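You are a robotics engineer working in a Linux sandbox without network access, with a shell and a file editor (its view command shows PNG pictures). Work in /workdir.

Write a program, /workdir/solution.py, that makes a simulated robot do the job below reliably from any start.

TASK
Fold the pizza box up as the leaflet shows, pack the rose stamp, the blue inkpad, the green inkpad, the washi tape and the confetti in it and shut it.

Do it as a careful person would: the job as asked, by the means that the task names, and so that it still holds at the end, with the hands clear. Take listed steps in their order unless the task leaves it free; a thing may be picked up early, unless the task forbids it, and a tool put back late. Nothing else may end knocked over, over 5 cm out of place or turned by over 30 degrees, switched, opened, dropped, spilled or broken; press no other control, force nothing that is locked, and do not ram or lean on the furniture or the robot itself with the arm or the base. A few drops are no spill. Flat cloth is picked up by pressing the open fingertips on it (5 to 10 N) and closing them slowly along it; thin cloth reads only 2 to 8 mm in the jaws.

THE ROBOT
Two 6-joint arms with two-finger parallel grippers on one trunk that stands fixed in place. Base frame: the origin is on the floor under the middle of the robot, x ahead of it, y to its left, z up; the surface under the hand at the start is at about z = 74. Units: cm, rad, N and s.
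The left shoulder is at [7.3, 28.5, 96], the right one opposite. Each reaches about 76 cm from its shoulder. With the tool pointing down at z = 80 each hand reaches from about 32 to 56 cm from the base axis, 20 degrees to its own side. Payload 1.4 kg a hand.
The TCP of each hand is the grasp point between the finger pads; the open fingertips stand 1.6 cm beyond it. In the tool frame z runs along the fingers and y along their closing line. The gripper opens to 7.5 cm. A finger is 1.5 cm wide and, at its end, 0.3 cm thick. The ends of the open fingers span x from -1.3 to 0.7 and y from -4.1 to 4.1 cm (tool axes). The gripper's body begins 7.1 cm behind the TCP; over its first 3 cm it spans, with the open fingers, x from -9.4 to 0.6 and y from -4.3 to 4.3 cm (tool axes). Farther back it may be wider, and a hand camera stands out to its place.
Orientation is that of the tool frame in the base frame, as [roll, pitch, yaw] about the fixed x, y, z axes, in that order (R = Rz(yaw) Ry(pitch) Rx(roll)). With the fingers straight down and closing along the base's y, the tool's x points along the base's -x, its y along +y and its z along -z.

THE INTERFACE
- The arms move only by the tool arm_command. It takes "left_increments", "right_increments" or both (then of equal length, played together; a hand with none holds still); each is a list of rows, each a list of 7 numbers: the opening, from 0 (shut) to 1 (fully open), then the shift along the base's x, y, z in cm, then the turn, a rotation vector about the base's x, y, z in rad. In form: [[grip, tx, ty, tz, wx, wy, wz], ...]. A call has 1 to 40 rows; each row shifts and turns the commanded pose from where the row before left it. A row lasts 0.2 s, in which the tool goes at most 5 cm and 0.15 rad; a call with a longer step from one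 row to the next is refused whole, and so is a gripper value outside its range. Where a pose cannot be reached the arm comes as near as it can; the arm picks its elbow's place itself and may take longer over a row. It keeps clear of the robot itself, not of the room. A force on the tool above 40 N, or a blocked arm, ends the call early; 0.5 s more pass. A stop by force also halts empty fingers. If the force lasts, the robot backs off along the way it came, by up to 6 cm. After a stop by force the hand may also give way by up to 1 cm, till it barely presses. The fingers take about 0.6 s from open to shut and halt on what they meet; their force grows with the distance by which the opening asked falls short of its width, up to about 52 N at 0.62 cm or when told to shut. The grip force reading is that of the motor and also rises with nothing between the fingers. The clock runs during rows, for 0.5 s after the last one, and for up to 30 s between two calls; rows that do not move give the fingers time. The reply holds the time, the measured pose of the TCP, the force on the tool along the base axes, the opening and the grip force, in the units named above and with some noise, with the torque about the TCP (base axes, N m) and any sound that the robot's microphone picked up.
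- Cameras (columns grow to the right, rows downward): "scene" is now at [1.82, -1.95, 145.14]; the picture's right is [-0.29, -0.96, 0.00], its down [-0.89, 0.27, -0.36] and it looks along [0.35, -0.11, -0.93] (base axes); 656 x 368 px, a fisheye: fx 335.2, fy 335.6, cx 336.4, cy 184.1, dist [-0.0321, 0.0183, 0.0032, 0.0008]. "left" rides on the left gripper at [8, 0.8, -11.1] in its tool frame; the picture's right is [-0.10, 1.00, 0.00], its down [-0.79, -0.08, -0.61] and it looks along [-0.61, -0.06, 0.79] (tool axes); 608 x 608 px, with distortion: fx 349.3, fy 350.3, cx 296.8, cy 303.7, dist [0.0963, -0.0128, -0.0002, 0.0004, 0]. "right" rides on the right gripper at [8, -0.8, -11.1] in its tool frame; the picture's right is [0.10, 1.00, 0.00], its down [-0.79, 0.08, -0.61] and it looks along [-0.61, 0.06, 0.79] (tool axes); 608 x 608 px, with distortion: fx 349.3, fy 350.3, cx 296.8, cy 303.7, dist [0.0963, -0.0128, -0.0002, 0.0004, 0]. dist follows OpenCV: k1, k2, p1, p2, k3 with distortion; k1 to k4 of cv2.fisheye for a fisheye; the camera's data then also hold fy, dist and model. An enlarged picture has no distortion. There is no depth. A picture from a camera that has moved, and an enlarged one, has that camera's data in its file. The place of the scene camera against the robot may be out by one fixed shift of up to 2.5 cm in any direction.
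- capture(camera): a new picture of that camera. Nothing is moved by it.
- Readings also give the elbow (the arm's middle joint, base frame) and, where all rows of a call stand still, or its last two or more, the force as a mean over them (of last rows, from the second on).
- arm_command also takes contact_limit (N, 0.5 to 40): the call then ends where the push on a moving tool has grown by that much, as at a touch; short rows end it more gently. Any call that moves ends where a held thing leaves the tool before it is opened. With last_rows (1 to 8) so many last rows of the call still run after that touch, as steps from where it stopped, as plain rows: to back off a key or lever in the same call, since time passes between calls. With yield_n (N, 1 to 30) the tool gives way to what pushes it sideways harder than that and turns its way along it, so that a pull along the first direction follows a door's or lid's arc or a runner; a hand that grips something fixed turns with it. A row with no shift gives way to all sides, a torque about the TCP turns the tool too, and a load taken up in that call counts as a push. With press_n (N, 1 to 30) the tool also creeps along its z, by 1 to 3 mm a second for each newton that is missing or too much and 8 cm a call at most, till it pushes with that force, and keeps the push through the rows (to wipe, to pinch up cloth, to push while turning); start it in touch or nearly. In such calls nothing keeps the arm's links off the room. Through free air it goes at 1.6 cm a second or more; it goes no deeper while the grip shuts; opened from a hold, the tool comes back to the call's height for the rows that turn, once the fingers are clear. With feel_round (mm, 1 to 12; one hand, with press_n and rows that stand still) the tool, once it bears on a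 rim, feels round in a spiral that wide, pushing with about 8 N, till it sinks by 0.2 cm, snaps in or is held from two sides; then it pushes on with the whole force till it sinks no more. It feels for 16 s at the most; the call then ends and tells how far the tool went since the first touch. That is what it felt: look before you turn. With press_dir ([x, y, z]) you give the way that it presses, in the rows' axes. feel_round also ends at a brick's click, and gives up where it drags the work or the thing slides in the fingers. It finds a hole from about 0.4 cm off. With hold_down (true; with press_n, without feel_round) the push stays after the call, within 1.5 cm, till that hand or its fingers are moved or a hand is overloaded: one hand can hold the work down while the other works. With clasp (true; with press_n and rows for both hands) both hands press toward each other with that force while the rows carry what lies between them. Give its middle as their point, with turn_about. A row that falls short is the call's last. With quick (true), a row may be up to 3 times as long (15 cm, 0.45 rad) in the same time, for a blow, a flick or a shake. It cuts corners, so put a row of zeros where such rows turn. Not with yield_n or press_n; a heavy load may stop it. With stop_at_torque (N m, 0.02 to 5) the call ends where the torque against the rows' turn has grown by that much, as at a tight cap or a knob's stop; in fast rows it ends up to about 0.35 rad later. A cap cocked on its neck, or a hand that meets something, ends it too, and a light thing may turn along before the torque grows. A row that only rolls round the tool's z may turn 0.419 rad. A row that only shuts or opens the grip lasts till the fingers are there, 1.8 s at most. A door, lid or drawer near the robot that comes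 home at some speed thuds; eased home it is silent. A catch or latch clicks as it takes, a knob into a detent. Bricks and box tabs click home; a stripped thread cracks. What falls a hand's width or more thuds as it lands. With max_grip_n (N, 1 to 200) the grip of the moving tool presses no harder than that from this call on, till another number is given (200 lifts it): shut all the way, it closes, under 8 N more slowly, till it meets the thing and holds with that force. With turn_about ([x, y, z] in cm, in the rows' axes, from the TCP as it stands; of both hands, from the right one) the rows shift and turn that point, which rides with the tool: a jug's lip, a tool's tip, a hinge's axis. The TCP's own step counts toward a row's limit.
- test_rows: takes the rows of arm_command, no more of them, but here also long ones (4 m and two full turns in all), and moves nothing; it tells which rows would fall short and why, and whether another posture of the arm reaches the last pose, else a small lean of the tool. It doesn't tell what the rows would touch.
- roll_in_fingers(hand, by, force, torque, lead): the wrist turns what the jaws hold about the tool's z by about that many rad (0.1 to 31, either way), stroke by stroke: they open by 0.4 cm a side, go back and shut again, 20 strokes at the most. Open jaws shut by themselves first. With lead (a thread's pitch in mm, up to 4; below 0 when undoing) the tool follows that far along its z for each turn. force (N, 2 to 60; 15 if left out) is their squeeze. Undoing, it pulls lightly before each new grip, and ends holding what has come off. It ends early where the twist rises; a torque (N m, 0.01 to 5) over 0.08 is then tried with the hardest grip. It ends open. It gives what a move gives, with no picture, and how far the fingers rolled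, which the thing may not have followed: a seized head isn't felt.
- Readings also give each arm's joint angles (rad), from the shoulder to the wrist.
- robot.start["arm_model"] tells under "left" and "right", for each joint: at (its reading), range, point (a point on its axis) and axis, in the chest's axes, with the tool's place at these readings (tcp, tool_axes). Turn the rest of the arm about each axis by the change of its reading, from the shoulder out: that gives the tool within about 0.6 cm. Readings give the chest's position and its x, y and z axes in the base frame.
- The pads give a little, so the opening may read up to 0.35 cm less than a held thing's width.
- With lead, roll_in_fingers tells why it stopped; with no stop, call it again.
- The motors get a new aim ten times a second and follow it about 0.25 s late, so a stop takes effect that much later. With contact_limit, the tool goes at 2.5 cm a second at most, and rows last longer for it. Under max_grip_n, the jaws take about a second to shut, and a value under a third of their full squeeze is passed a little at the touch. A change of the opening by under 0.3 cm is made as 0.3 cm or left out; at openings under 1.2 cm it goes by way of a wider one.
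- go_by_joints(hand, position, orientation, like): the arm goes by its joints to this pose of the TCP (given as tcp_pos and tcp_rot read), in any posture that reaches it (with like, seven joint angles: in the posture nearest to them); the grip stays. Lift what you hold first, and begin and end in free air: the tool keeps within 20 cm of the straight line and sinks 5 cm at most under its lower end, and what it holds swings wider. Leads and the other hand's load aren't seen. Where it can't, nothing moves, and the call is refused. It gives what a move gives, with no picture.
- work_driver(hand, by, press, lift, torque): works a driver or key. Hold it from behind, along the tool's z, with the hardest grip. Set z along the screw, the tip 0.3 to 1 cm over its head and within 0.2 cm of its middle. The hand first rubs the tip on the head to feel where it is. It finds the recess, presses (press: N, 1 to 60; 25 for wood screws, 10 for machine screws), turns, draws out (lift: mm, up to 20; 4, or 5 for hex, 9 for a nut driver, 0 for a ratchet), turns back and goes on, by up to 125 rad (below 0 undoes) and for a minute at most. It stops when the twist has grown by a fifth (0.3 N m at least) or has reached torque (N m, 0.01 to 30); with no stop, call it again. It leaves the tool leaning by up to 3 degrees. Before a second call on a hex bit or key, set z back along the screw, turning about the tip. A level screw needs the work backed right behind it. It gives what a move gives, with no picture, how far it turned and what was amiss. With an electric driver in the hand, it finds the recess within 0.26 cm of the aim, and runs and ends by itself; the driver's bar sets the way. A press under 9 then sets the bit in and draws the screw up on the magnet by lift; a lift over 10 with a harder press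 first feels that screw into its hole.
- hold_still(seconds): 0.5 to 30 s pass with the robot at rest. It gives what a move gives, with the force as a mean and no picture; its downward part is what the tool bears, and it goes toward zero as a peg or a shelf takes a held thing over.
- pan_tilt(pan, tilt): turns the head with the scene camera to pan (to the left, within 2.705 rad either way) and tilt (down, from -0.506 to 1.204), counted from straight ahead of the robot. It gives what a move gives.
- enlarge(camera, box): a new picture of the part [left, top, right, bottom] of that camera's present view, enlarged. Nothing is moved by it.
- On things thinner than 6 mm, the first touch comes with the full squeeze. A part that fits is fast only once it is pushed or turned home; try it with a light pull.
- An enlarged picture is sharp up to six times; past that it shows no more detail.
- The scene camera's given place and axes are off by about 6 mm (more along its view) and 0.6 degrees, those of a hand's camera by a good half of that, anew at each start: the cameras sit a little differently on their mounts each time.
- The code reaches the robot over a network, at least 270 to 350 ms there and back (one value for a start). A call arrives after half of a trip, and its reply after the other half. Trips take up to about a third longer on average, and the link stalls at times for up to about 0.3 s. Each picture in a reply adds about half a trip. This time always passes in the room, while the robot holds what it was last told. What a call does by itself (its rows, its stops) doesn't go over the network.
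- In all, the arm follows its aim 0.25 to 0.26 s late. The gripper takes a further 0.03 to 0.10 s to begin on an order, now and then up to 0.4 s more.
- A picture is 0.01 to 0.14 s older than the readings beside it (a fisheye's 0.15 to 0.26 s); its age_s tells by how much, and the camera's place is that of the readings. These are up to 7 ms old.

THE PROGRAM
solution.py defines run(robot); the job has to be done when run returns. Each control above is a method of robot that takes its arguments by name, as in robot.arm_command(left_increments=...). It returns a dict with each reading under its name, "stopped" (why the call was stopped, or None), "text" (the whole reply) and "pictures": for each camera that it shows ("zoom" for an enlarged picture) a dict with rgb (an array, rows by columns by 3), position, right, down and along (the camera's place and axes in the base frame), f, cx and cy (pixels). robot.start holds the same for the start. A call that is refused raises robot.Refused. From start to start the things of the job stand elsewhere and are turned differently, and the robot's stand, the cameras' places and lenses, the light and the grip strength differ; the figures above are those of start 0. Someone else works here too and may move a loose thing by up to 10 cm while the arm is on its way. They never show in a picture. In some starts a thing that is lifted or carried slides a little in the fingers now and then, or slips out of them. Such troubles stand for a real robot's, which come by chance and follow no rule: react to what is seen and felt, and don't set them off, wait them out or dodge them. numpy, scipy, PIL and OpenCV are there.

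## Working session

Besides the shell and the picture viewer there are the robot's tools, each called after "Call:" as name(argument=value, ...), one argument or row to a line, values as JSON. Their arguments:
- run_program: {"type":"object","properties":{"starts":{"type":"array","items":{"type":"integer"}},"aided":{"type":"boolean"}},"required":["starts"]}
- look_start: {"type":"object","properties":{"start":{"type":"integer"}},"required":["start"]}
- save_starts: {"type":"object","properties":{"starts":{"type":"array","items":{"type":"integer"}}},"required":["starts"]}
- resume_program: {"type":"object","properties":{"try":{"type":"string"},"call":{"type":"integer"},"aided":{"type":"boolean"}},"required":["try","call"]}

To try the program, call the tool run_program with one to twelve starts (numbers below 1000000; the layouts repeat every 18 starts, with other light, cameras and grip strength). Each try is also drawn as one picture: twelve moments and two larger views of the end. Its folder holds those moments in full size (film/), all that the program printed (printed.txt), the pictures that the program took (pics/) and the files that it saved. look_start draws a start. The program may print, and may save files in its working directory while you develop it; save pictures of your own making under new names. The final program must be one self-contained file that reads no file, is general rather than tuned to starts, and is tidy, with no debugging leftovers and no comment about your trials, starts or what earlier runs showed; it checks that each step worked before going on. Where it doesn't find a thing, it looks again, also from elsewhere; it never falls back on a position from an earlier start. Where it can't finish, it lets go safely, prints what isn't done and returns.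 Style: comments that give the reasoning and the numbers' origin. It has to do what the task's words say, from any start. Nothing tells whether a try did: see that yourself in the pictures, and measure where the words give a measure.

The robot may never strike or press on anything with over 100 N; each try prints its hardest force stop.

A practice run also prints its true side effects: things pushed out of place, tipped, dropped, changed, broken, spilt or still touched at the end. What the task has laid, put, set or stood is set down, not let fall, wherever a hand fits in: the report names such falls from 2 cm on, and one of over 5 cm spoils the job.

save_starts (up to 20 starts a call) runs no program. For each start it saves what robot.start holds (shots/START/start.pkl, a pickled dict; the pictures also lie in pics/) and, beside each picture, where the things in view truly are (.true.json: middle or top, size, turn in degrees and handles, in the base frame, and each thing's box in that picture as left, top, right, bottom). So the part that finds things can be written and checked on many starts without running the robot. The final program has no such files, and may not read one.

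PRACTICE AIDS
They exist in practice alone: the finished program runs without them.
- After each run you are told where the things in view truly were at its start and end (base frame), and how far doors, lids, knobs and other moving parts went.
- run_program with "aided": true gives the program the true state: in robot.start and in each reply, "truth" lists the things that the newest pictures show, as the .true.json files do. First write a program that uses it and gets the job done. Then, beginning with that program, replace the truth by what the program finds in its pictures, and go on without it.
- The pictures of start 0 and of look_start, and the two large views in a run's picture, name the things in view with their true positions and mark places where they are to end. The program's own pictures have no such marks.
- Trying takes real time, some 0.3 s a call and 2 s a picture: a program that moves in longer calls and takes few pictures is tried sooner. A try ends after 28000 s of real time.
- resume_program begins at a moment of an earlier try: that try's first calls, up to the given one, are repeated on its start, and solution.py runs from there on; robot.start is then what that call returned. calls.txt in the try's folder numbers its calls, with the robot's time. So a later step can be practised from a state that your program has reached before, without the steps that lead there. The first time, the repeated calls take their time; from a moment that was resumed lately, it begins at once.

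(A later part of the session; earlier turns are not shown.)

```bash
cd /workdir && cat src/i_tray.py src/j_lid.py devlib.py
```

```text
# ---------------------------------------------------------------- ears and front wall

def swept(poses):
    """Points on a hand in all these poses."""
    return np.vstack([hand_points(*pose[:3]) for pose in poses])


class Folder(Creaser):
    """Turns the ears in and rolls the front wall over them. One hand pins the light box down meanwhile."""

    def pin(self, hand, spots, headings, force, avoid):
        """Press the shut fingers on one of these spots (u, v) of the flat card. The hand leans
        toward one of these headings (degrees from +u), clear of the points that the other will sweep."""
        def pose(spot, heading, lean, roll):
            away = turn((self.belief.place[2] + math.radians(heading)) * UP)[:, 0]
            R = axes(-cos(lean) * UP - sin(lean) * away, turn(math.radians(roll) * UP) @ away)
            return Pose(in_box(self.belief.place, *spot, CARD + 0.4 * sin(lean)), R, 0.0, -force * UP)

        options = [(spot, heading, lean, roll) for lean in (25, 33, 41) for spot in spots for heading in headings
                   for roll in (90, -90, 45, -45)]
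        option = self.choose(hand, options, lambda o: [pose(*o), raised(pose(*o), 7)], avoid, enough=0.22)
        self.note("pin", option, self.last_ease)
        self.hover(hand, lambda: raised(pose(*option), 7))
        self.land(hand, pose(*option))
        return pose(*option)

    def turn_ear(self, name, top):
        """Pinch an ear from above and roll the wrist, which folds it nearly flat onto its side wall."""
        su, sv = (-1 if name[-1] == "L" else 1), (-1 if name[-2] == "F" else 1)
        start = max(self.belief.angle(name), 0)

        def pose(angle, side, gap=0.0, ahead=0.0):
            def run(angle):
                return turn(self.belief.place[2] * UP) @ (-su * sin(angle), sv * cos(angle), 0)

            # 1.4 cm of the fingers hold it; their slanted side needs more room at the crease.
            tip = in_box(self.belief.place, su * 8.13, sv * 6.78, 3.7) + (4.3 + 0.3 * side) * run(angle)
            return Pose(tip, axes(-UP, side * run(angle + ahead)), gap)

        def strokes(side, ahead):
            return [pose(start, side, 6, ahead)] + [pose(angle, side) for angle in np.linspace(start + ahead, top, 6)]

        # Where the wrist's range is short, the jaws come down already turned a little.
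        side, ahead = self.choose("left", [(s, a) for a in (0, 12, 24) for s in (-1, 1)], lambda o: strokes(*o))
        self.note("ear", name, side, ahead, self.last_ease)
        spots = [(0, -15)] if sv > 0 else [(-6 * su, -16.5), (-3 * su, -16.5)]
        headings = (-90, -110, -70) if sv > 0 else (-73, -55, -90) if su < 0 else (-143, -160, -125)
        pinned = self.pin("right", spots, headings, 12, swept(strokes(side, ahead)))
        self.hover("left", lambda: raised(pose(start, side, 6, ahead), 6))
        start = max(self.belief.angle(name), 0)
        self.move("left", raised(pose(start, side, 6, ahead), 3), pose(start, side, 6, ahead), step=2)
        self.move("left", pose(start + ahead, side), hold=4)
        self.belief.expect(name, start, 10)
        if not 0.07 < self.posture["left"].gap < 0.5:
            raise Trouble("the jaws missed the ear")
        self.belief.expect(name, 90, 15)
        self.move("left", *[pose(angle, side)._replace(moment=su * sv * (10 + angle / 8) * UP)
                            for angle in np.linspace(start + ahead + 10, top, 9)], hold=1)
        self.note("rolled")
        self.move("left", *[pose(angle, side) for angle in np.linspace(top - 10, 90, 4)])
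        self.move("left", pose(90, side, 3.5), hold=2)
        self.move("left", raised(pose(90, side, 3.5), 7))
        self.belief.expect(name, 89, 6)
        self.belief.loosen(0.5, 2)
        self.park("left")
        self.take_off("right", pinned)

    def fold_ear(self, name):
        for tries in range(5):
            if self.belief.angle(name) > 78:
                return
            try:
                self.settle()
                self.turn_ear(name, 168 + min(tries, 2))
            except Trouble as trouble:
                self.recover(trouble)
            self.inspect()
        raise GiveUp(f"the {name} doesn't stay in")

    @staticmethod
    def on_front(wall, roll, far):
        """In the front's section: a point this far along the outer face of the inner wall, when the
        front wall is up by one angle and the two creases of its top have rolled by another."""
        return along_panels((5.17, wall), (0.58, roll / 2), (far, roll / 2), off=-CARD / 2)

    def front_style(self, strokes):
        """The right hand's lean for some strokes at the front; the left hand pins the bottom meanwhile."""
        style = self.choose("right", [(1, lean) for lean in (0, 10, 20, 30)],
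                            lambda style: strokes(Section(self.belief.place, "front", *style)), enough=0.2)
        self.note("front", style, self.last_ease)
        sweep = swept(strokes(Section(self.belief.place, "front", *style)))
        return style, self.pin("left", [(-2.5, 0.8), (-2.5, 2)], (90, 105, 75), 20, sweep)

    def lift_front(self):
        """Raise the 11 cm long front. It is too wide to be spanned, so one finger pushes against
        its cut edge and lifts that by friction. A first short lift leaves the edge off the table,
        where the pad takes a better hold."""
        def at_edge(cut, wall, roll, depth, tilt, push):
            x, z = self.on_front(wall, roll, 5.09) - depth * ray(max(90 + tilt, wall + roll))
            return cut.jaws(tilt, 3, outer=(x, max(z, 0.05)), on_outer=(push, 0))

        def on_table(x, push):
            return cut.jaws(-8, 3, outer=(x, 0.05), on_outer=(push, -3))

        def engage():
            self.move("right", on_table(-12, 0), on_table(-10.84, 7), step=0.7, hold=1)
            off = cut.fingers(self.pose("right"), 3)[1][0] + 10.84
            self.note("edge", off)
            if abs(off) > 1.3:
                raise Trouble("the finger didn't catch the front's edge")
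            cut.origin += off * cut.plane[0]

        def strokes(cut):
            return [at_edge(cut, *stage) for stage in (
                (1, 4, 0, -8, 4), (8, 18, 0.2, -6, 4), (20, 26, 0.2, -8, 3), (40, 28, 0.6, -18, 1.5),
                (60, 28, 0.9, -28, 1.5), (78, 28, 1.0, -35, 1.5))]

        style, pinned = self.front_style(strokes)
        self.hover("right", lambda: Section(self.belief.place, "front", *style).jaws(-8, 3, outer=(-12.3, 6)))
        cut = Section(self.belief.place, "front", *style)
        self.land("right", cut.jaws(-8, 3, outer=(-12.3, 0), on_outer=(0, -4)))
        engage()
        self.move("right", *[at_edge(cut, *stage) for stage in ((1, 2, 0, -8, 4), (5, 8, 0, -6, 4), (1, 2, 0, -8, 3))], step=0.6)
        self.move("right", cut.jaws(-8, 3, outer=(-12.3, 0.5)), step=1.5)
        engage()
        self.belief.expect("front", 30, 14)
        self.belief.expect("top", 5, 6)
        self.move("right", *strokes(cut), step=1)
        self.note("front up")
        self.move("right", at_edge(cut, 50, 22, 0.7, -30, 0), at_edge(cut, 30, 10, 0.5, -35, 0), cut.jaws(-40, 3, outer=(-13, 8)))
        self.belief.loosen(0.5, 2)
        self.park("right")
        self.take_off("left", pinned)

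    def wrench(self, cut, wall, roll, stand_off=0.0):
        """The upper finger pushes the inner wall on, while the lower one backs the front wall."""
        far = np.interp(wall + roll, (26, 100, 180, 240), (2.6, 3.5, 3.5, 3.2))
        push = np.interp(wall + roll, (50, 110, 185, 210, 240), (0, 1, 3, 3, 2)) * face(wall + roll) * (stand_off == 0)
        upper = self.on_front(wall, roll, far) - stand_off * face(wall + roll)
        if roll < 45:
            tilt, gap = -60, np.interp(wall, (26, 55), (1, 5))
            return cut.jaws(tilt, gap, inner=upper - 0.3 * face(90 + tilt), on_inner=push)
        lower = along_panels((np.interp(roll, (75, 100, 150), (3.8, 3.6, 2.5)), wall), off=-0.7 if roll < 140 else -0.3)
        across = unit(upper - lower)
        return cut.span(upper - 0.3 * across * max(0, across @ face(wall + roll)), lower, on_inner=push)

    FRONT_WAY = ((26, 0), (40, 10), (55, 15), (70, 18), (85, 22), (86, 55), (86, 75), (86, 100), (86, 125), (87, 150))

    def roll_front(self):
        """Stand the front wall up, roll the inner wall over the ears and squeeze the two together."""
        belief = self.belief

        def strokes(cut):
            return [self.wrench(cut, *stage) for stage in self.FRONT_WAY[1::2]] + [cut.span((2.4, 1.8), (-0.3, 1.8))]

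        def cut():
            return Section(belief.place, "front", *style)

        def state():
            return belief.angle("front"), max(belief.angle("top") + belief.angle("inner"), 0)

        def ready():
            pose = self.wrench(cut(), *state(), stand_off=1.0)
            return pose._replace(tip=pose.tip - 4 * pose.R[:, 2])

        style, pinned = self.front_style(strokes)
        self.hover("right", ready)
        wall, roll = state()
        way = [(max(w, wall), max(r, roll)) for w, r in self.FRONT_WAY if r > roll or w > wall]
        for name, angle in (("front", 55), ("top", 45), ("inner", 25)):
            belief.expect(name, angle, 20)
        self.move("right", self.wrench(cut(), wall, roll, 1.0), *[self.wrench(cut(), *stage) for stage in way], step=1.2, hold=1)
        self.note("wrenched")
        self.take_off("left", pinned)
        self.park("left")
        self.move("right", cut().span((2.2, 3), (-0.3, 3)), cut().span((2.4, 1.8), (-0.3, 1.8)), step=1, hold=2)
        self.note("down")
        self.move("right", cut().span((0.66, 1.8), (-0.08, 1.8), shut=True), hold=6, squeeze=35)
        self.note("shut", self.posture["right"].gap)
        if 0.55 < self.posture["right"].gap < 0.95:  # the double wall is 0.74 cm thick
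            for name, angle in (("front", 90), ("top", 83), ("inner", 97), ("earFL", 90), ("earFR", 90), ("sideL", 90), ("sideR", 90)):
                belief.expect(name, angle, 2)
        self.move("right", cut().jaws(0, 4, inner=(2.3, 2.2)), hold=2)
        self.move("right", cut().jaws(-17, 4, inner=(1.3, 9)))
        belief.loosen(0.7, 2)

    @staticmethod
    def saddle(cut, force):
        """The tilted, slightly open jaws sit on the front wall's top like a V and press it down."""
        return cut.jaws(-40, 2.2, inner=(1.1, 4.8), on_inner=(0, -force))

    def hold_front(self, force, shift=0.0):
        cut, = self.approach("right", "front", lambda cut: [self.saddle(cut, force)], [(1, lean, shift) for lean in (0, 12, -12, 24)], 5)
        self.move("right", raised(self.saddle(cut, 0), 1.7), step=2)
        self.move("right", self.saddle(cut, 4), step=0.4)
        self.move("right", self.saddle(cut, force), step=0.8, hold=2)
        return cut

    def leave_front(self, cut):
        self.move("right", self.saddle(cut, 0), cut.jaws(-45, 2.2, inner=(-1, 6.3)), cut.jaws(-45, 2.2, inner=(-5, 7.5)), step=2.5)

    def fold_front(self):
        """Roll the front over, then press on it till both tabs have clicked into the bottom."""
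        presses = iter(((12, 0), (16, 4.5), (16, -4.5), (22, 0)))
        for _ in range(12):
            self.note("front is", self.belief.angles[1:4], self.heard)
            try:
                if self.belief.angle("top") + self.belief.angle("inner") < 170 or self.belief.angle("front") < 84:
                    self.settle()
                    self.heard = ""
                    self.lift_front() if self.belief.angle("front") < 22 else self.roll_front()
                else:
                    press = next(presses, None)
                    if self.heard.count("click") >= 2 or press is None:
                        return
                    self.leave_front(self.hold_front(*press))
            except Trouble as trouble:
                self.recover(trouble)
            self.inspect()
        raise GiveUp("the front wall doesn't lock")


# ---------------------------------------------------------------- the lid

def on_lid(wall, lid, far, off=0.0):
    """In the back's section: a point this far along the lid, with the back wall and the lid at these angles."""
    return along_panels((5.14, wall), (far, lid), off=off)


def on_flap(wall, lid, flap, far, off=0.0):
    return along_panels((5.14, wall), (13.2, lid), (far, flap), off=off)


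class Closer(Folder):
    """Raises the back wall and shuts the lid."""

    # Back wall, lid and the hand's tilt on the way up; the wrist can't follow the flap all the way.
    LID_WAY = ((10, 5, 0), (25, 8, 12), (45, 10, 25), (65, 10, 35), (80, 10, 42), (90, 10, 48), (70, 10, 35), (48, 10, 18))

    def raise_back(self):
        """Carry the lid up by its flap till the back wall stands; let go, it sinks back half way."""
        def carry(cut, wall, lid, tilt, far=2.8, gap=0.0):
            back = Section(self.belief.place, "back", -1, cut.lean)
            return back.jaws(tilt, gap, inner=on_flap(wall, lid, 90 + tilt - wall - lid, far) + gap / 2 * face(90 + tilt))

        def strokes(cut, depth):
            return [carry(cut, *stage) for stage in self.LID_WAY[:6]]

        front = self.hold_front(5)
        styles = [(-1, lean, 0.0, tilt) for tilt in (-25, -15) for lean in (20, 30, 10, 38)]
        cut, depth, _ = self.take_edge("flap", strokes, styles)
        self.note("raise", self.last_ease)
        for name, angle in (("back", 43), ("lid", 5), ("flap", 45)):
            self.belief.expect(name, angle, 15)
        self.move("left", *[carry(cut, *stage, cut.width - depth) for stage in self.LID_WAY[:6]], step=2, hold=1)
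        self.note("lid up")
        self.move("left", *[carry(cut, *stage, cut.width - depth) for stage in self.LID_WAY[6:]], step=2)
        self.move("left", carry(cut, *self.LID_WAY[-1], 3, 4.5), hold=2)
        self.move("left", carry(cut, *self.LID_WAY[-1], 8, 4.5))
        self.leave_front(front)

    def fold_back(self):
        for _ in range(10):
            try:
                if self.belief.angle("back") > 30:
                    return
                self.settle()
                if self.belief.angle("flap") < 18:
                    self.lift("flap")
                else:
                    self.raise_back()
            except Trouble as trouble:
                self.recover(trouble)
            self.inspect()
        raise GiveUp("the back wall doesn't come up")

    @staticmethod
    def behind_lid(cut, wall, lid, stand_off=0.3):
        """The upper finger is at the middle of the lid's outside; the lower one trails."""
        return cut.jaws(np.interp(wall + lid, (50, 123), (-62, -50)), WIDE, inner=on_lid(wall, lid, 6.6, -stand_off))

    @staticmethod
    def on_top(cut, lid, force=0.0):
        """The upper finger is on the lid, and the lower one keeps the back wall upright."""
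        pose = cut.span(on_lid(90, lid, 6.4, -0.3), (-0.04, 3.9))
        return pose._replace(force=-force * UP)

    def lid_strokes(self, cut):
        wall, lid = self.belief.angle("back"), self.belief.angle("lid")
        return [self.behind_lid(cut, wall, lid, 2), self.behind_lid(cut, 90, 33), self.on_top(cut, 66), self.on_top(cut, 90)]

    def guide(self, cut, lid, flap, far, push, stand_off=0.35):
        """The right hand's shut fingers touch the outside of the flap."""
        x, z = on_flap(90, lid, flap, far, -stand_off)
        return cut.jaws(-48, 0, inner=(14.12 - x, z), on_inner=(push, 0))

    def shut_lid(self):
        """The left hand pushes the lid over from behind, while the right one holds the box.

        The flap must not be creased to a right angle, for only its spring against the inner wall
        keeps the lid down. It would land on the front wall, so the right hand tucks it in."""
        belief = self.belief
        style = self.choose("left", [(-1, lean) for lean in (15, 25, 5, 35)],
                            lambda style: self.lid_strokes(Section(belief.place, "back", *style)))
        self.note("shut", style, self.last_ease)
        front = self.hold_front(4)
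        back = Section(belief.place, "back", *style)
        wall, lid = belief.angle("back"), belief.angle("lid")
        self.travel("left", self.behind_lid(back, wall, lid, 3.5))
        way = [(max(w, wall), max(a, lid)) for w, a in ((60, 6), (80, 8), (90, 15), (90, 33))]
        for name, angle in (("back", 48), ("lid", 30)):
            belief.expect(name, angle, 20)
        self.move("left", self.behind_lid(back, wall, lid, 1), *[self.behind_lid(back, *stage) for stage in way], step=2)
        self.move("left", self.on_top(back, 50), self.on_top(back, 66), step=1, hold=1)
        self.note("half")
        self.leave_front(front)
        self.move("right", front.jaws(-48, 0, inner=(-6, 12)), front.jaws(-48, 0, inner=(-4, 14.5)), hold=1)
        self.note("off")
        lid, flap = 61, belief.angle("flap")
        self.move("right", self.guide(front, lid, flap, 3.2, 0, 1.5), step=2)
        for stage in ((lid, 70, 3.2, 0.7), (63, 85, 3.2, 1.4), (64, 98, 3.2, 2), (67, 112, 3.2, 2.5)):
            self.move("right", self.guide(front, *stage), step=1, hold=1)
            self.note("guide", stage)
        for top, tip, push in ((73, (2.06, 7.3), 2.5), (80, (1.76, 6.5), 2.3), (80, (1.16, 6.2), 2), (84, (0.56, 6.2), 1)):
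            self.play({"left": self.track("left", [self.on_top(back, top, 1)], 1),
                       "right": self.track("right", [front.jaws(-48, 0, inner=tip, on_inner=(push, 0))], 1)}, hold=1)
            self.note("tuck", top, tip)
        self.move("right", front.jaws(-48, 0, inner=(-2, 7.5)), front.jaws(-48, 0, inner=(-5, 12)), step=2)
        self.move("left", self.on_top(back, 87, 3), self.on_top(back, 90, 3), self.on_top(back, 92, 10), step=0.7, hold=2)
        self.note("pressed")
        down = self.on_top(back, 90)
        self.move("left", *[down._replace(tip=down.tip + (x, z) @ back.plane) for x, z in ((-0.7, 1.5), (-0.7, 6), (-6, 12))], step=2)
        for name, angle in (("back", 88), ("lid", 93), ("flap", 86), ("wingL", 90), ("wingR", 90)):
            belief.expect(name, angle, 5)
        belief.loosen(0.7, 2)


import pickle,time,sys,glob
np.set_printoptions(precision=2,suppress=True,linewidth=200)
TN={'left side':'sideL','right side':'sideR','left front ear':'earFL','right front ear':'earFR','left back ear':'earBL','right back ear':'earBR','front wall':'front','wall top':'top','inner wall':'inner','back wall':'back','lid':'lid','lid flap':'flap','left lid wing':'wingL','right lid wing':'wingR'}
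def truth(r): return {t['name'].replace('pizza box ',''):t for t in r.get('truth',[])}
def tangles(r): return {TN[n]:t['now'] for n,t in truth(r).items() if n in TN}
def tplace(r):
    b=truth(r).get('pizza box'); return None if b is None else np.array([*b['centre'][:2],np.radians(b['yaw'])])
def overlay(view,shape,edges=True):
    im=np.ascontiguousarray(view.rgb[:,:,::-1]).copy(); im[view.hidden>0]//=2
    e=Edges(view)
    if edges: im[e.place[:,1].astype(int),e.place[:,0].astype(int)]=(255,120,0)
    panel,point,across,along,contrast=expected_edges(shape,view)
    for q,c in zip(view.project(point),contrast): cv2.circle(im,tuple((q*16).astype(int).tolist()),26,(0,255,0) if c==1 else (0,255,255) if c>0 else (255,255,255),-1,cv2.LINE_AA,4)
    return im
def sheet(ims,cols=3,size=608,out='w/m.png'):
    ims=[cv2.resize(i,None,fx=size/max(i.shape[:2]),fy=size/max(i.shape[:2]),interpolation=cv2.INTER_AREA) for i in ims]
    H=max(i.shape[0] for i in ims);W=max(i.shape[1] for i in ims); cols=min(cols,len(ims)); M=np.zeros((-(-len(ims)//cols)*H,cols*W,3),np.uint8)
    for k,i in enumerate(ims): M[k//cols*H:k//cols*H+i.shape[0],k%cols*W:k%cols*W+i.shape[1]]=i
    cv2.imwrite(out,M)
def label(im,t): cv2.putText(im,t,(4,im.shape[0]-8),0,.6,(0,255,255),2); return im
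def _f(x):
    if isinstance(x,(float,np.floating)): return f'{x:.2f}'.rstrip('0').rstrip('.')
    if isinstance(x,(np.ndarray,list,tuple)): return '['+' '.join(_f(y) for y in x)+']'
    return str(x)
LAST={}
def _note(s,*what):
    T=tangles(s.reply); LAST.update(T); p=tplace(s.reply)
    print(f"{s.reply['time']:.0f}/{NCALL[0]}",' '.join(_f(w) for w in what),'|',' '.join(f'{k}={a:.0f}' for k,a in LAST.items() if k in FOCUS),'' if p is None else _f(np.round(p*[1,1,57.3],1)))
FOCUS=set()
Creaser.note=_note
_pic=Eyes.picture
def _picture(s,camera):
    rb=s.robot; cap=rb.capture
    class W:
        def capture(_,**k):
            r=cap(**k); s.reply=dict(s.reply,truth=r.get('truth',[])); return r
    s.robot=W()
    try: return _pic(s,camera)
    finally: s.robot=rb
Eyes.picture=_picture
_cu=Eyes.close_up
def _close_up(s,pts):
    rb=s.robot
    class W:
        def enlarge(_,**k):
            r=rb.enlarge(**k); s.reply=dict(s.reply,truth=r.get('truth',[])); return r
    s.robot=W()
    try: return _cu(s,pts)
    finally: s.robot=rb
Eyes.close_up=_close_up
_see=Belief.see; SEES=[]
def _bsee(b,view,camera,post,*a):
    prior=(b.x.copy(),b.P.copy(),b.angles.copy(),b.doubt.copy(),dict(b.last_posture)); raw=(view.p.copy(),view.R.copy())
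    ok=_see(b,view,camera,post,*a); j=JOB[0]; T=tangles(j.reply); p=tplace(j.reply)
    err={k:round(b.angle(k)-a) for k,a in T.items() if abs(b.angle(k)-a)>5}
    n=len(SEES); SEES.append(1)
    if not ok or err or VERBOSE: print(f'   see#{n} {camera} {ok} {_f(np.round(b.fit))}',err or '', '' if p is None else _f(np.round((b.place-p)*[1,1,57.3],1)))
    cv2.imwrite(f'see{n:03d}.jpg',label(overlay(view,b.shape()),f'{n} {camera} {ok}'),[cv2.IMWRITE_JPEG_QUALITY,80])
    pickle.dump(dict(prior=prior,raw=raw,view={k:v for k,v in view.__dict__.items() if k not in('rgb','hidden')},png=cv2.imencode('.png',view.rgb)[1],camera=camera,post={h:tuple(q) for h,q in post.items()},angles=T,place=p),open(f'see{n:03d}.pkl','wb'))
    return ok
_play=Arms.play
def _dplay(s,tracks,*a,**k):
    try: return _play(s,tracks,*a,**k)
    except Trouble as t:
        import inspect as I
        h=list(tracks)[0]
        print('  STOP in',' < '.join(f'{f.function}:{f.lineno}' for f in I.stack()[1:5]),'rows',len(tracks[h]),'tip',_f(s.pose(h).tip),'z',_f(s.pose(h).R[:,2]),'F',s.reply[h+'_contact_force'],'q',_f(s.posture[h].q),'call',NCALL[0],[l[:200] for l in s.reply['text'].splitlines() if 'reach' in l])
        raise
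Arms.play=_dplay
NCALL=[0]
class Counted:
    def __init__(s,rb): s.rb=rb; s.start=rb.start; s.Refused=rb.Refused
    def __getattr__(s,n):
        f=getattr(s.rb,n)
        def g(**k): NCALL[0]+=1; return f(**k)
        return g
JOB=[]; VERBOSE=False
_print=print
def devjob(robot,cls):
    global print
    log=open('log.txt','w',buffering=1)
    def print(*a): _print(*a,file=log)
    Belief.see=_bsee; j=cls(Counted(robot)); JOB.append(j)
    pickle.dump({k:v for k,v in robot.start.items() if k!='pictures'},open('start.pkl','wb')); return j
```

```bash
cd /workdir && for s in 1 3; do echo == $s; cut -c1-200 runs/060_start$s/log.txt | head -70; done
```

```text
== 1
51/26 angle sideL -0.04 | sideL=-0 [47.9 20.4 -9]
51/26 style sideL [1 0 0 40] 0.15 | sideL=-0 [47.9 20.4 -9]
62/30 touch [-0.69 -0.14 -0.02] | sideL=0 [47.9 20.4 -9]
70/32 lift [4 10] 5.91 [[0.29 -0.13] [-5.62 -0.26]] 40 0 | sideL=0 [47.7 20.4 -9]
73/33 lifted 3.85 | sideL=6 [48.3 20.3 -9]
83/38 angle sideL 6.98 | sideL=6 [50 20.2 -6]
83/38 style sideL [-1 -24 0 40] 0.12 | sideL=6 [50 20.2 -6]
92/42 touch [-0.41 0.24 -0.01] | sideL=6 [50 20.2 -6]
100/44 lift [4 10] 6.01 [[0.47 -0.03] [-5.54 -0.2]] 40 -24 | sideL=7 [49.9 20.3 -6]
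103/45 lifted 4.46 | sideL=35 [52.6 19.9 -8]
   see#11 scene False [29 284] {'sideL': 6} [-5.2 1.2 1.6]
116/56 angle sideL 10.31 | sideL=10 [54.6 19.3 -8]
116/56 style sideL [1 0 0 27] 0.17 | sideL=10 [54.6 19.3 -8]
128/60 touch [-0.7 -0.01 -0.07] | sideL=10 [54.6 19.3 -8]
136/62 lift [4 10] 5.78 [[0.23 -0.22] [-5.55 -0.32]] 27 0 | sideL=10 [54.4 19.2 -8]
138/63 lifted 4.77 | sideL=36 [54.7 19.2 -7]
149/68 angle sideL 14.97 | sideL=14 [55 19.1 -7]
149/68 style sideL [1 0 0 27] 0.14 | sideL=14 [55 19.1 -7]
160/72 touch [-0.58 -0.02 -0.05] | sideL=14 [55 19.1 -7]
168/74 lift [4 10] 5.76 [[0.32 -0.19] [-5.44 -0.32]] 27 0 | sideL=14 [54.9 19.1 -8]
170/75 lifted 4.69 | sideL=40 [56 18.9 -7]
181/80 angle sideL 18.65 | sideL=18 [56.8 18.8 -7]
181/80 style sideL [-1 -12 0 -8 27] -0.4 | sideL=18 [56.8 18.8 -7]
190/84 pinch 0 -8 [27] -12 | sideL=19 [57.8 18.6 -6]
trying again: the jaws missed the card
196/88 angle sideL 20.11 | sideL=19 [57.8 18.6 -6]
196/88 style sideL [-1 -12 0 -8 27] -0.43 | sideL=19 [57.8 18.6 -6]
207/92 pinch 0.16 -8 [27] -12 | sideL=80 [58.2 18.4 -7]
trying again: the left hand can't reach [50.5 19.7 77.6]
213/96 angle sideL 41.23 | sideL=40 [58.7 18.3 -6]
213/96 style sideL [-1 -24 0 -8 27] -0.43 | sideL=40 [58.7 18.3 -6]
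224/100 pinch 0.18 -8 [27] -24 | sideL=81 [58.9 18.3 -6]
trying again: the left hand can't reach [51.2 19.4 77.2]
230/104 angle sideL 43.18 | sideL=43 [58.7 19 -9]
230/104 style sideL [-1 -12 0 -8 27] -0.48 | sideL=43 [58.7 19 -9]
241/108 pinch 0.18 -8 [27] -12 | sideL=81 [58.9 19 -9]
trying again: the left hand can't reach [51.3 20.3 77.1]
247/112 angle sideL 44.53 | sideL=44 [59.3 18.8 -7]
247/112 style sideL [-1 -24 0 -8 27] -0.49 | sideL=44 [59.3 18.8 -7]
257/116 pinch 0.16 -8 [27] -24 | sideL=80 [59.6 18.9 -7]
trying again: the left hand can't reach [51.9 19.9 77.2]
264/120 angle sideL 44.67 | sideL=44 [59.4 19.6 -9]
264/120 style sideL [-1 -12 0 -8 27] -0.55 | sideL=44 [59.4 19.6 -9]
274/124 pinch 0.18 -8 [27] -12 | sideL=81 [59.6 19.8 -9]
trying again: the left hand can't reach [52.  20.9 77.1]
280/128 angle sideL 45.09 | sideL=45 [59.6 19.8 -9]
280/128 style sideL [-1 -12 0 -8 27] -0.56 | sideL=45 [59.6 19.8 -9]
290/132 pinch 0.18 -8 [27] -12 | sideL=81 [59.9 20 -9]
trying again: the left hand can't reach [51.9 21.2 77.2]
296/136 angle sideL 45.58 | sideL=45 [59.9 20.1 -9]
296/136 style sideL [-1 -12 0 -8 27] -0.58 | sideL=45 [59.9 20.1 -9]
307/140 pinch 0.18 -8 [27] -12 | sideL=81 [60.2 20.2 -9]
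trying again: the left hand can't reach [52.2 21.5 77.2]
313/144 angle sideL 46.02 | sideL=46 [60.3 20.3 -9]
313/144 style sideL [-1 -12 0 -8 27] -0.61 | sideL=46 [60.3 20.3 -9]
323/148 pinch 0.18 -8 [27] -12 | sideL=81 [60.5 20.5 -8]
trying again: the left hand can't reach [52.5 21.6 77.2]
330/152 angle sideL 45.9 | sideL=46 [60.4 20.8 -10]
330/152 style sideL [1 0 0 -8 27] -0.63 | sideL=46 [60.4 20.8 -10]
342/156 pinch 0.18 -8 [27] 0 | sideL=80 [60.4 20.6 -10]
trying again: the left hand can't reach [52.6 22.3 77.1]
== 3
49/26 angle sideL 0.03 |  [44.4 13.5 3]
49/26 style sideL [1 12 0 40] 0.14 |  [44.4 13.5 3]
59/30 touch [-0.54 0.21 0.07] | sideL=0 [44.4 13.5 3]
67/32 lift [6 12] 5.74 [[0.17 0.17] [-5.57 0.05]] 40 12 | sideL=0 [43.9 13.4 3]
71/33 lifted 0.65 | sideL=10 [43.6 13.3 3]
81/38 angle sideL 10.34 | sideL=10 [43.9 13.4 4]
81/38 style sideL [1 12 0 40] 0.16 | sideL=10 [43.9 13.4 4]
90/42 touch [-0.6 0.13 0.04] | sideL=10 [43.9 13.4 4]
98/44 lift [6 12] 5.59 [[0.03 0.15] [-5.56 0.03]] 40 12 | sideL=10 [43.4 13.3 3]
100/45 lifted 4.62 | sideL=51 [43.5 13.4 4]
110/50 angle sideL 22.02 | sideL=51 [43.9 13.4 4]
110/50 style sideL [-1 -24 0 -20 38] 0.13 | sideL=51 [43.9 13.4 4]
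121/54 pinch 0.16 -20 [38] -24 | sideL=67 [44.4 13 4]
124/55 bent | sideL=125 [44.4 13.1 4]
133/60 angle sideL 64.13 | sideL=125 [44 13.4 5]
133/60 settle [45.32 13.68 0.09] 80.05 [39 15.25 -0.04] 0.03 | sideL=125 [44 13.4 5]
```

```bash
cd /workdir && for s in 10 12; do echo == $s; cut -c1-200 runs/060_start$s/log.txt | head -70; done; ls old; ls runs | tail -30
```

```text
== 10
52/26 angle sideL -0 | sideL=-0 [42.7 29.2 10]
52/26 style sideL [1 0 0 40] 0.32 | sideL=-0 [42.7 29.2 10]
62/30 touch [-0.45 -0.16 -0.02] | sideL=0 [42.7 29.2 10]
71/32 lift [6 12] 5.87 [[0.38 -0.01] [-5.48 -0.15]] 40 0 | sideL=0 [42.5 29.1 10]
73/33 lifted 4.46 | sideL=14 [42.7 29.1 10]
83/38 angle sideL 14.5 | sideL=14 [42.6 29.2 10]
83/38 style sideL [1 0 0 40] 0.33 | sideL=14 [42.6 29.2 10]
93/42 touch [-0.47 -0.15 -0.01] | sideL=14 [42.7 29.2 10]
101/44 lift [6 12] 5.72 [[0.34 -0.01] [-5.38 -0.15]] 40 0 | sideL=14 [42.3 29.1 10]
104/45 lifted 4.69 | sideL=46 [42.8 29.2 11]
114/50 angle sideL 22.27 | sideL=22 [42.9 29.3 11]
114/50 style sideL [-1 -12 0 -20 38] 0.11 | sideL=22 [42.9 29.3 11]
124/54 pinch 0.17 -20 [38] -12 | sideL=67 [43.1 29.1 11]
127/55 bent | sideL=126 [43.4 29.3 10]
136/60 angle sideL 64.15 | sideL=65 [42.8 29.2 11]
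136/60 settle [42.71 29.22 0.19] 45.36 [39 28 -0.04] 18.95 | sideL=65 [42.8 29.2 11]
== 12
49/26 angle sideR 0.01 |  [31.8 14.5 -19]
49/26 style sideR [1 0 0 40] 0.35 |  [31.8 14.5 -19]
59/30 touch [-0.28 0.11 0.04] | sideR=-0 [31.8 14.5 -19]
67/32 lift [2 6] 6.82 [[1.3 0.05] [-5.52 -0.16]] 40 0 | sideR=0 [32.1 14.3 -19]
69/33 lifted 4.77 | sideR=3 [32.3 14.3 -18]
77/38 angle sideR 3.94 | sideR=3 [32.3 14.3 -18]
77/38 style sideR [1 0 0 40] 0.31 | sideR=3 [32.3 14.3 -18]
86/42 touch [-0.23 0.3 0.05] | sideR=3 [32.3 14.3 -18]
94/44 lift [2 6] 6.64 [[1.12 -0.01] [-5.52 -0.22]] 40 0 | sideR=3 [32.6 14.2 -18]
96/45 lifted 4.58 | sideR=6 [32.5 14.3 -18]
106/50 angle sideR 6.19 | sideR=6 [32.5 14.3 -18]
106/50 style sideR [1 0 0 40] 0.29 | sideR=6 [32.5 14.3 -18]
115/54 touch [-0.3 0.3 -0.02] | sideR=6 [32.5 14.3 -18]
124/56 lift [2 6] 6.62 [[1.26 -0] [-5.35 -0.23]] 40 0 | sideR=6 [32.7 14.2 -18]
126/57 lifted 4.4 | sideR=12 [32.4 14.4 -18]
135/62 angle sideR 12.08 | sideR=12 [32.3 14.5 -18]
135/62 style sideR [1 0 0 40] 0.32 | sideR=12 [32.3 14.5 -18]
144/66 touch [-0.27 0.37 0.01] | sideR=12 [32.3 14.5 -18]
152/68 lift [2 6] 6.4 [[1.09 -0.02] [-5.31 -0.23]] 40 0 | sideR=13 [32.6 14.4 -18]
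155/69 lifted 3.01 | sideR=20 [31.5 14.9 -18]
164/74 angle sideR 16.43 | sideR=20 [31.6 14.9 -18]
164/74 style sideR [1 0 0 40] 0.37 | sideR=20 [31.6 14.9 -18]
172/78 touch [-0.24 0.29 0.01] | sideR=20 [31.6 14.9 -18]
180/80 lift [2 6] 6.31 [[1.04 0.01] [-5.26 -0.2]] 40 0 | sideR=20 [31.9 14.8 -18]
183/81 lifted 4.53 | sideR=54 [31 15.3 -19]
193/86 angle sideR 19.01 | sideR=54 [30.9 15.3 -19]
193/86 style sideR [1 0 0 -20 38] 0.17 | sideR=54 [30.9 15.3 -19]
204/90 pinch 0.18 -20 [38] 0 | sideR=67 [30.3 15.6 -19]
208/91 bent | sideR=127 [30.8 15.6 -18]
217/96 angle sideR 64.17 | sideR=127 [30.7 15.6 -19]
217/96 settle [29.91 15.91 -0.32] 81.19 [38 16 0.08] 4.17 | sideR=127 [30.7 15.6 -19]
an1.py
an10.py
an11.py
an12.py
an2.py
an3.py
an4.py
an5.py
an6.py
an7.py
an8.py
an9.py
e1.py
e10.py
e11.py
e12.py
e13.py
e14.py
e15.py
e16.py
e17.py
e18.py
e19.py
e2.py
e20.py
e21.py
e22.py
e23.py
e24.py
e25.py
e26.py
e27.py
e28.py
e29.py
e3.py
e30.py
e31.py
e32.py
e33.py
e4.py
e5.py
e6.py
e7.py
e8.py
e9.py
geo0.py
lastrun.sh
lib0.py
lib1.py
lib2.py
lib3.py
lib4.py
lib5.py
mk.sh
src0
view.txt
055_start0
055_start1
055_start2
055_start3
055_start4
055_start5
055_start6
055_start7
055_start8
056_start3
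057_start0
057_start1
057_start10
057_start11
057_start12
057_start14
057_start15
057_start17
057_start2
057_start8
058_start1
058_start10
058_start12
059_start1
059_start10
059_start12
060_start1
060_start10
060_start12
060_start3
```

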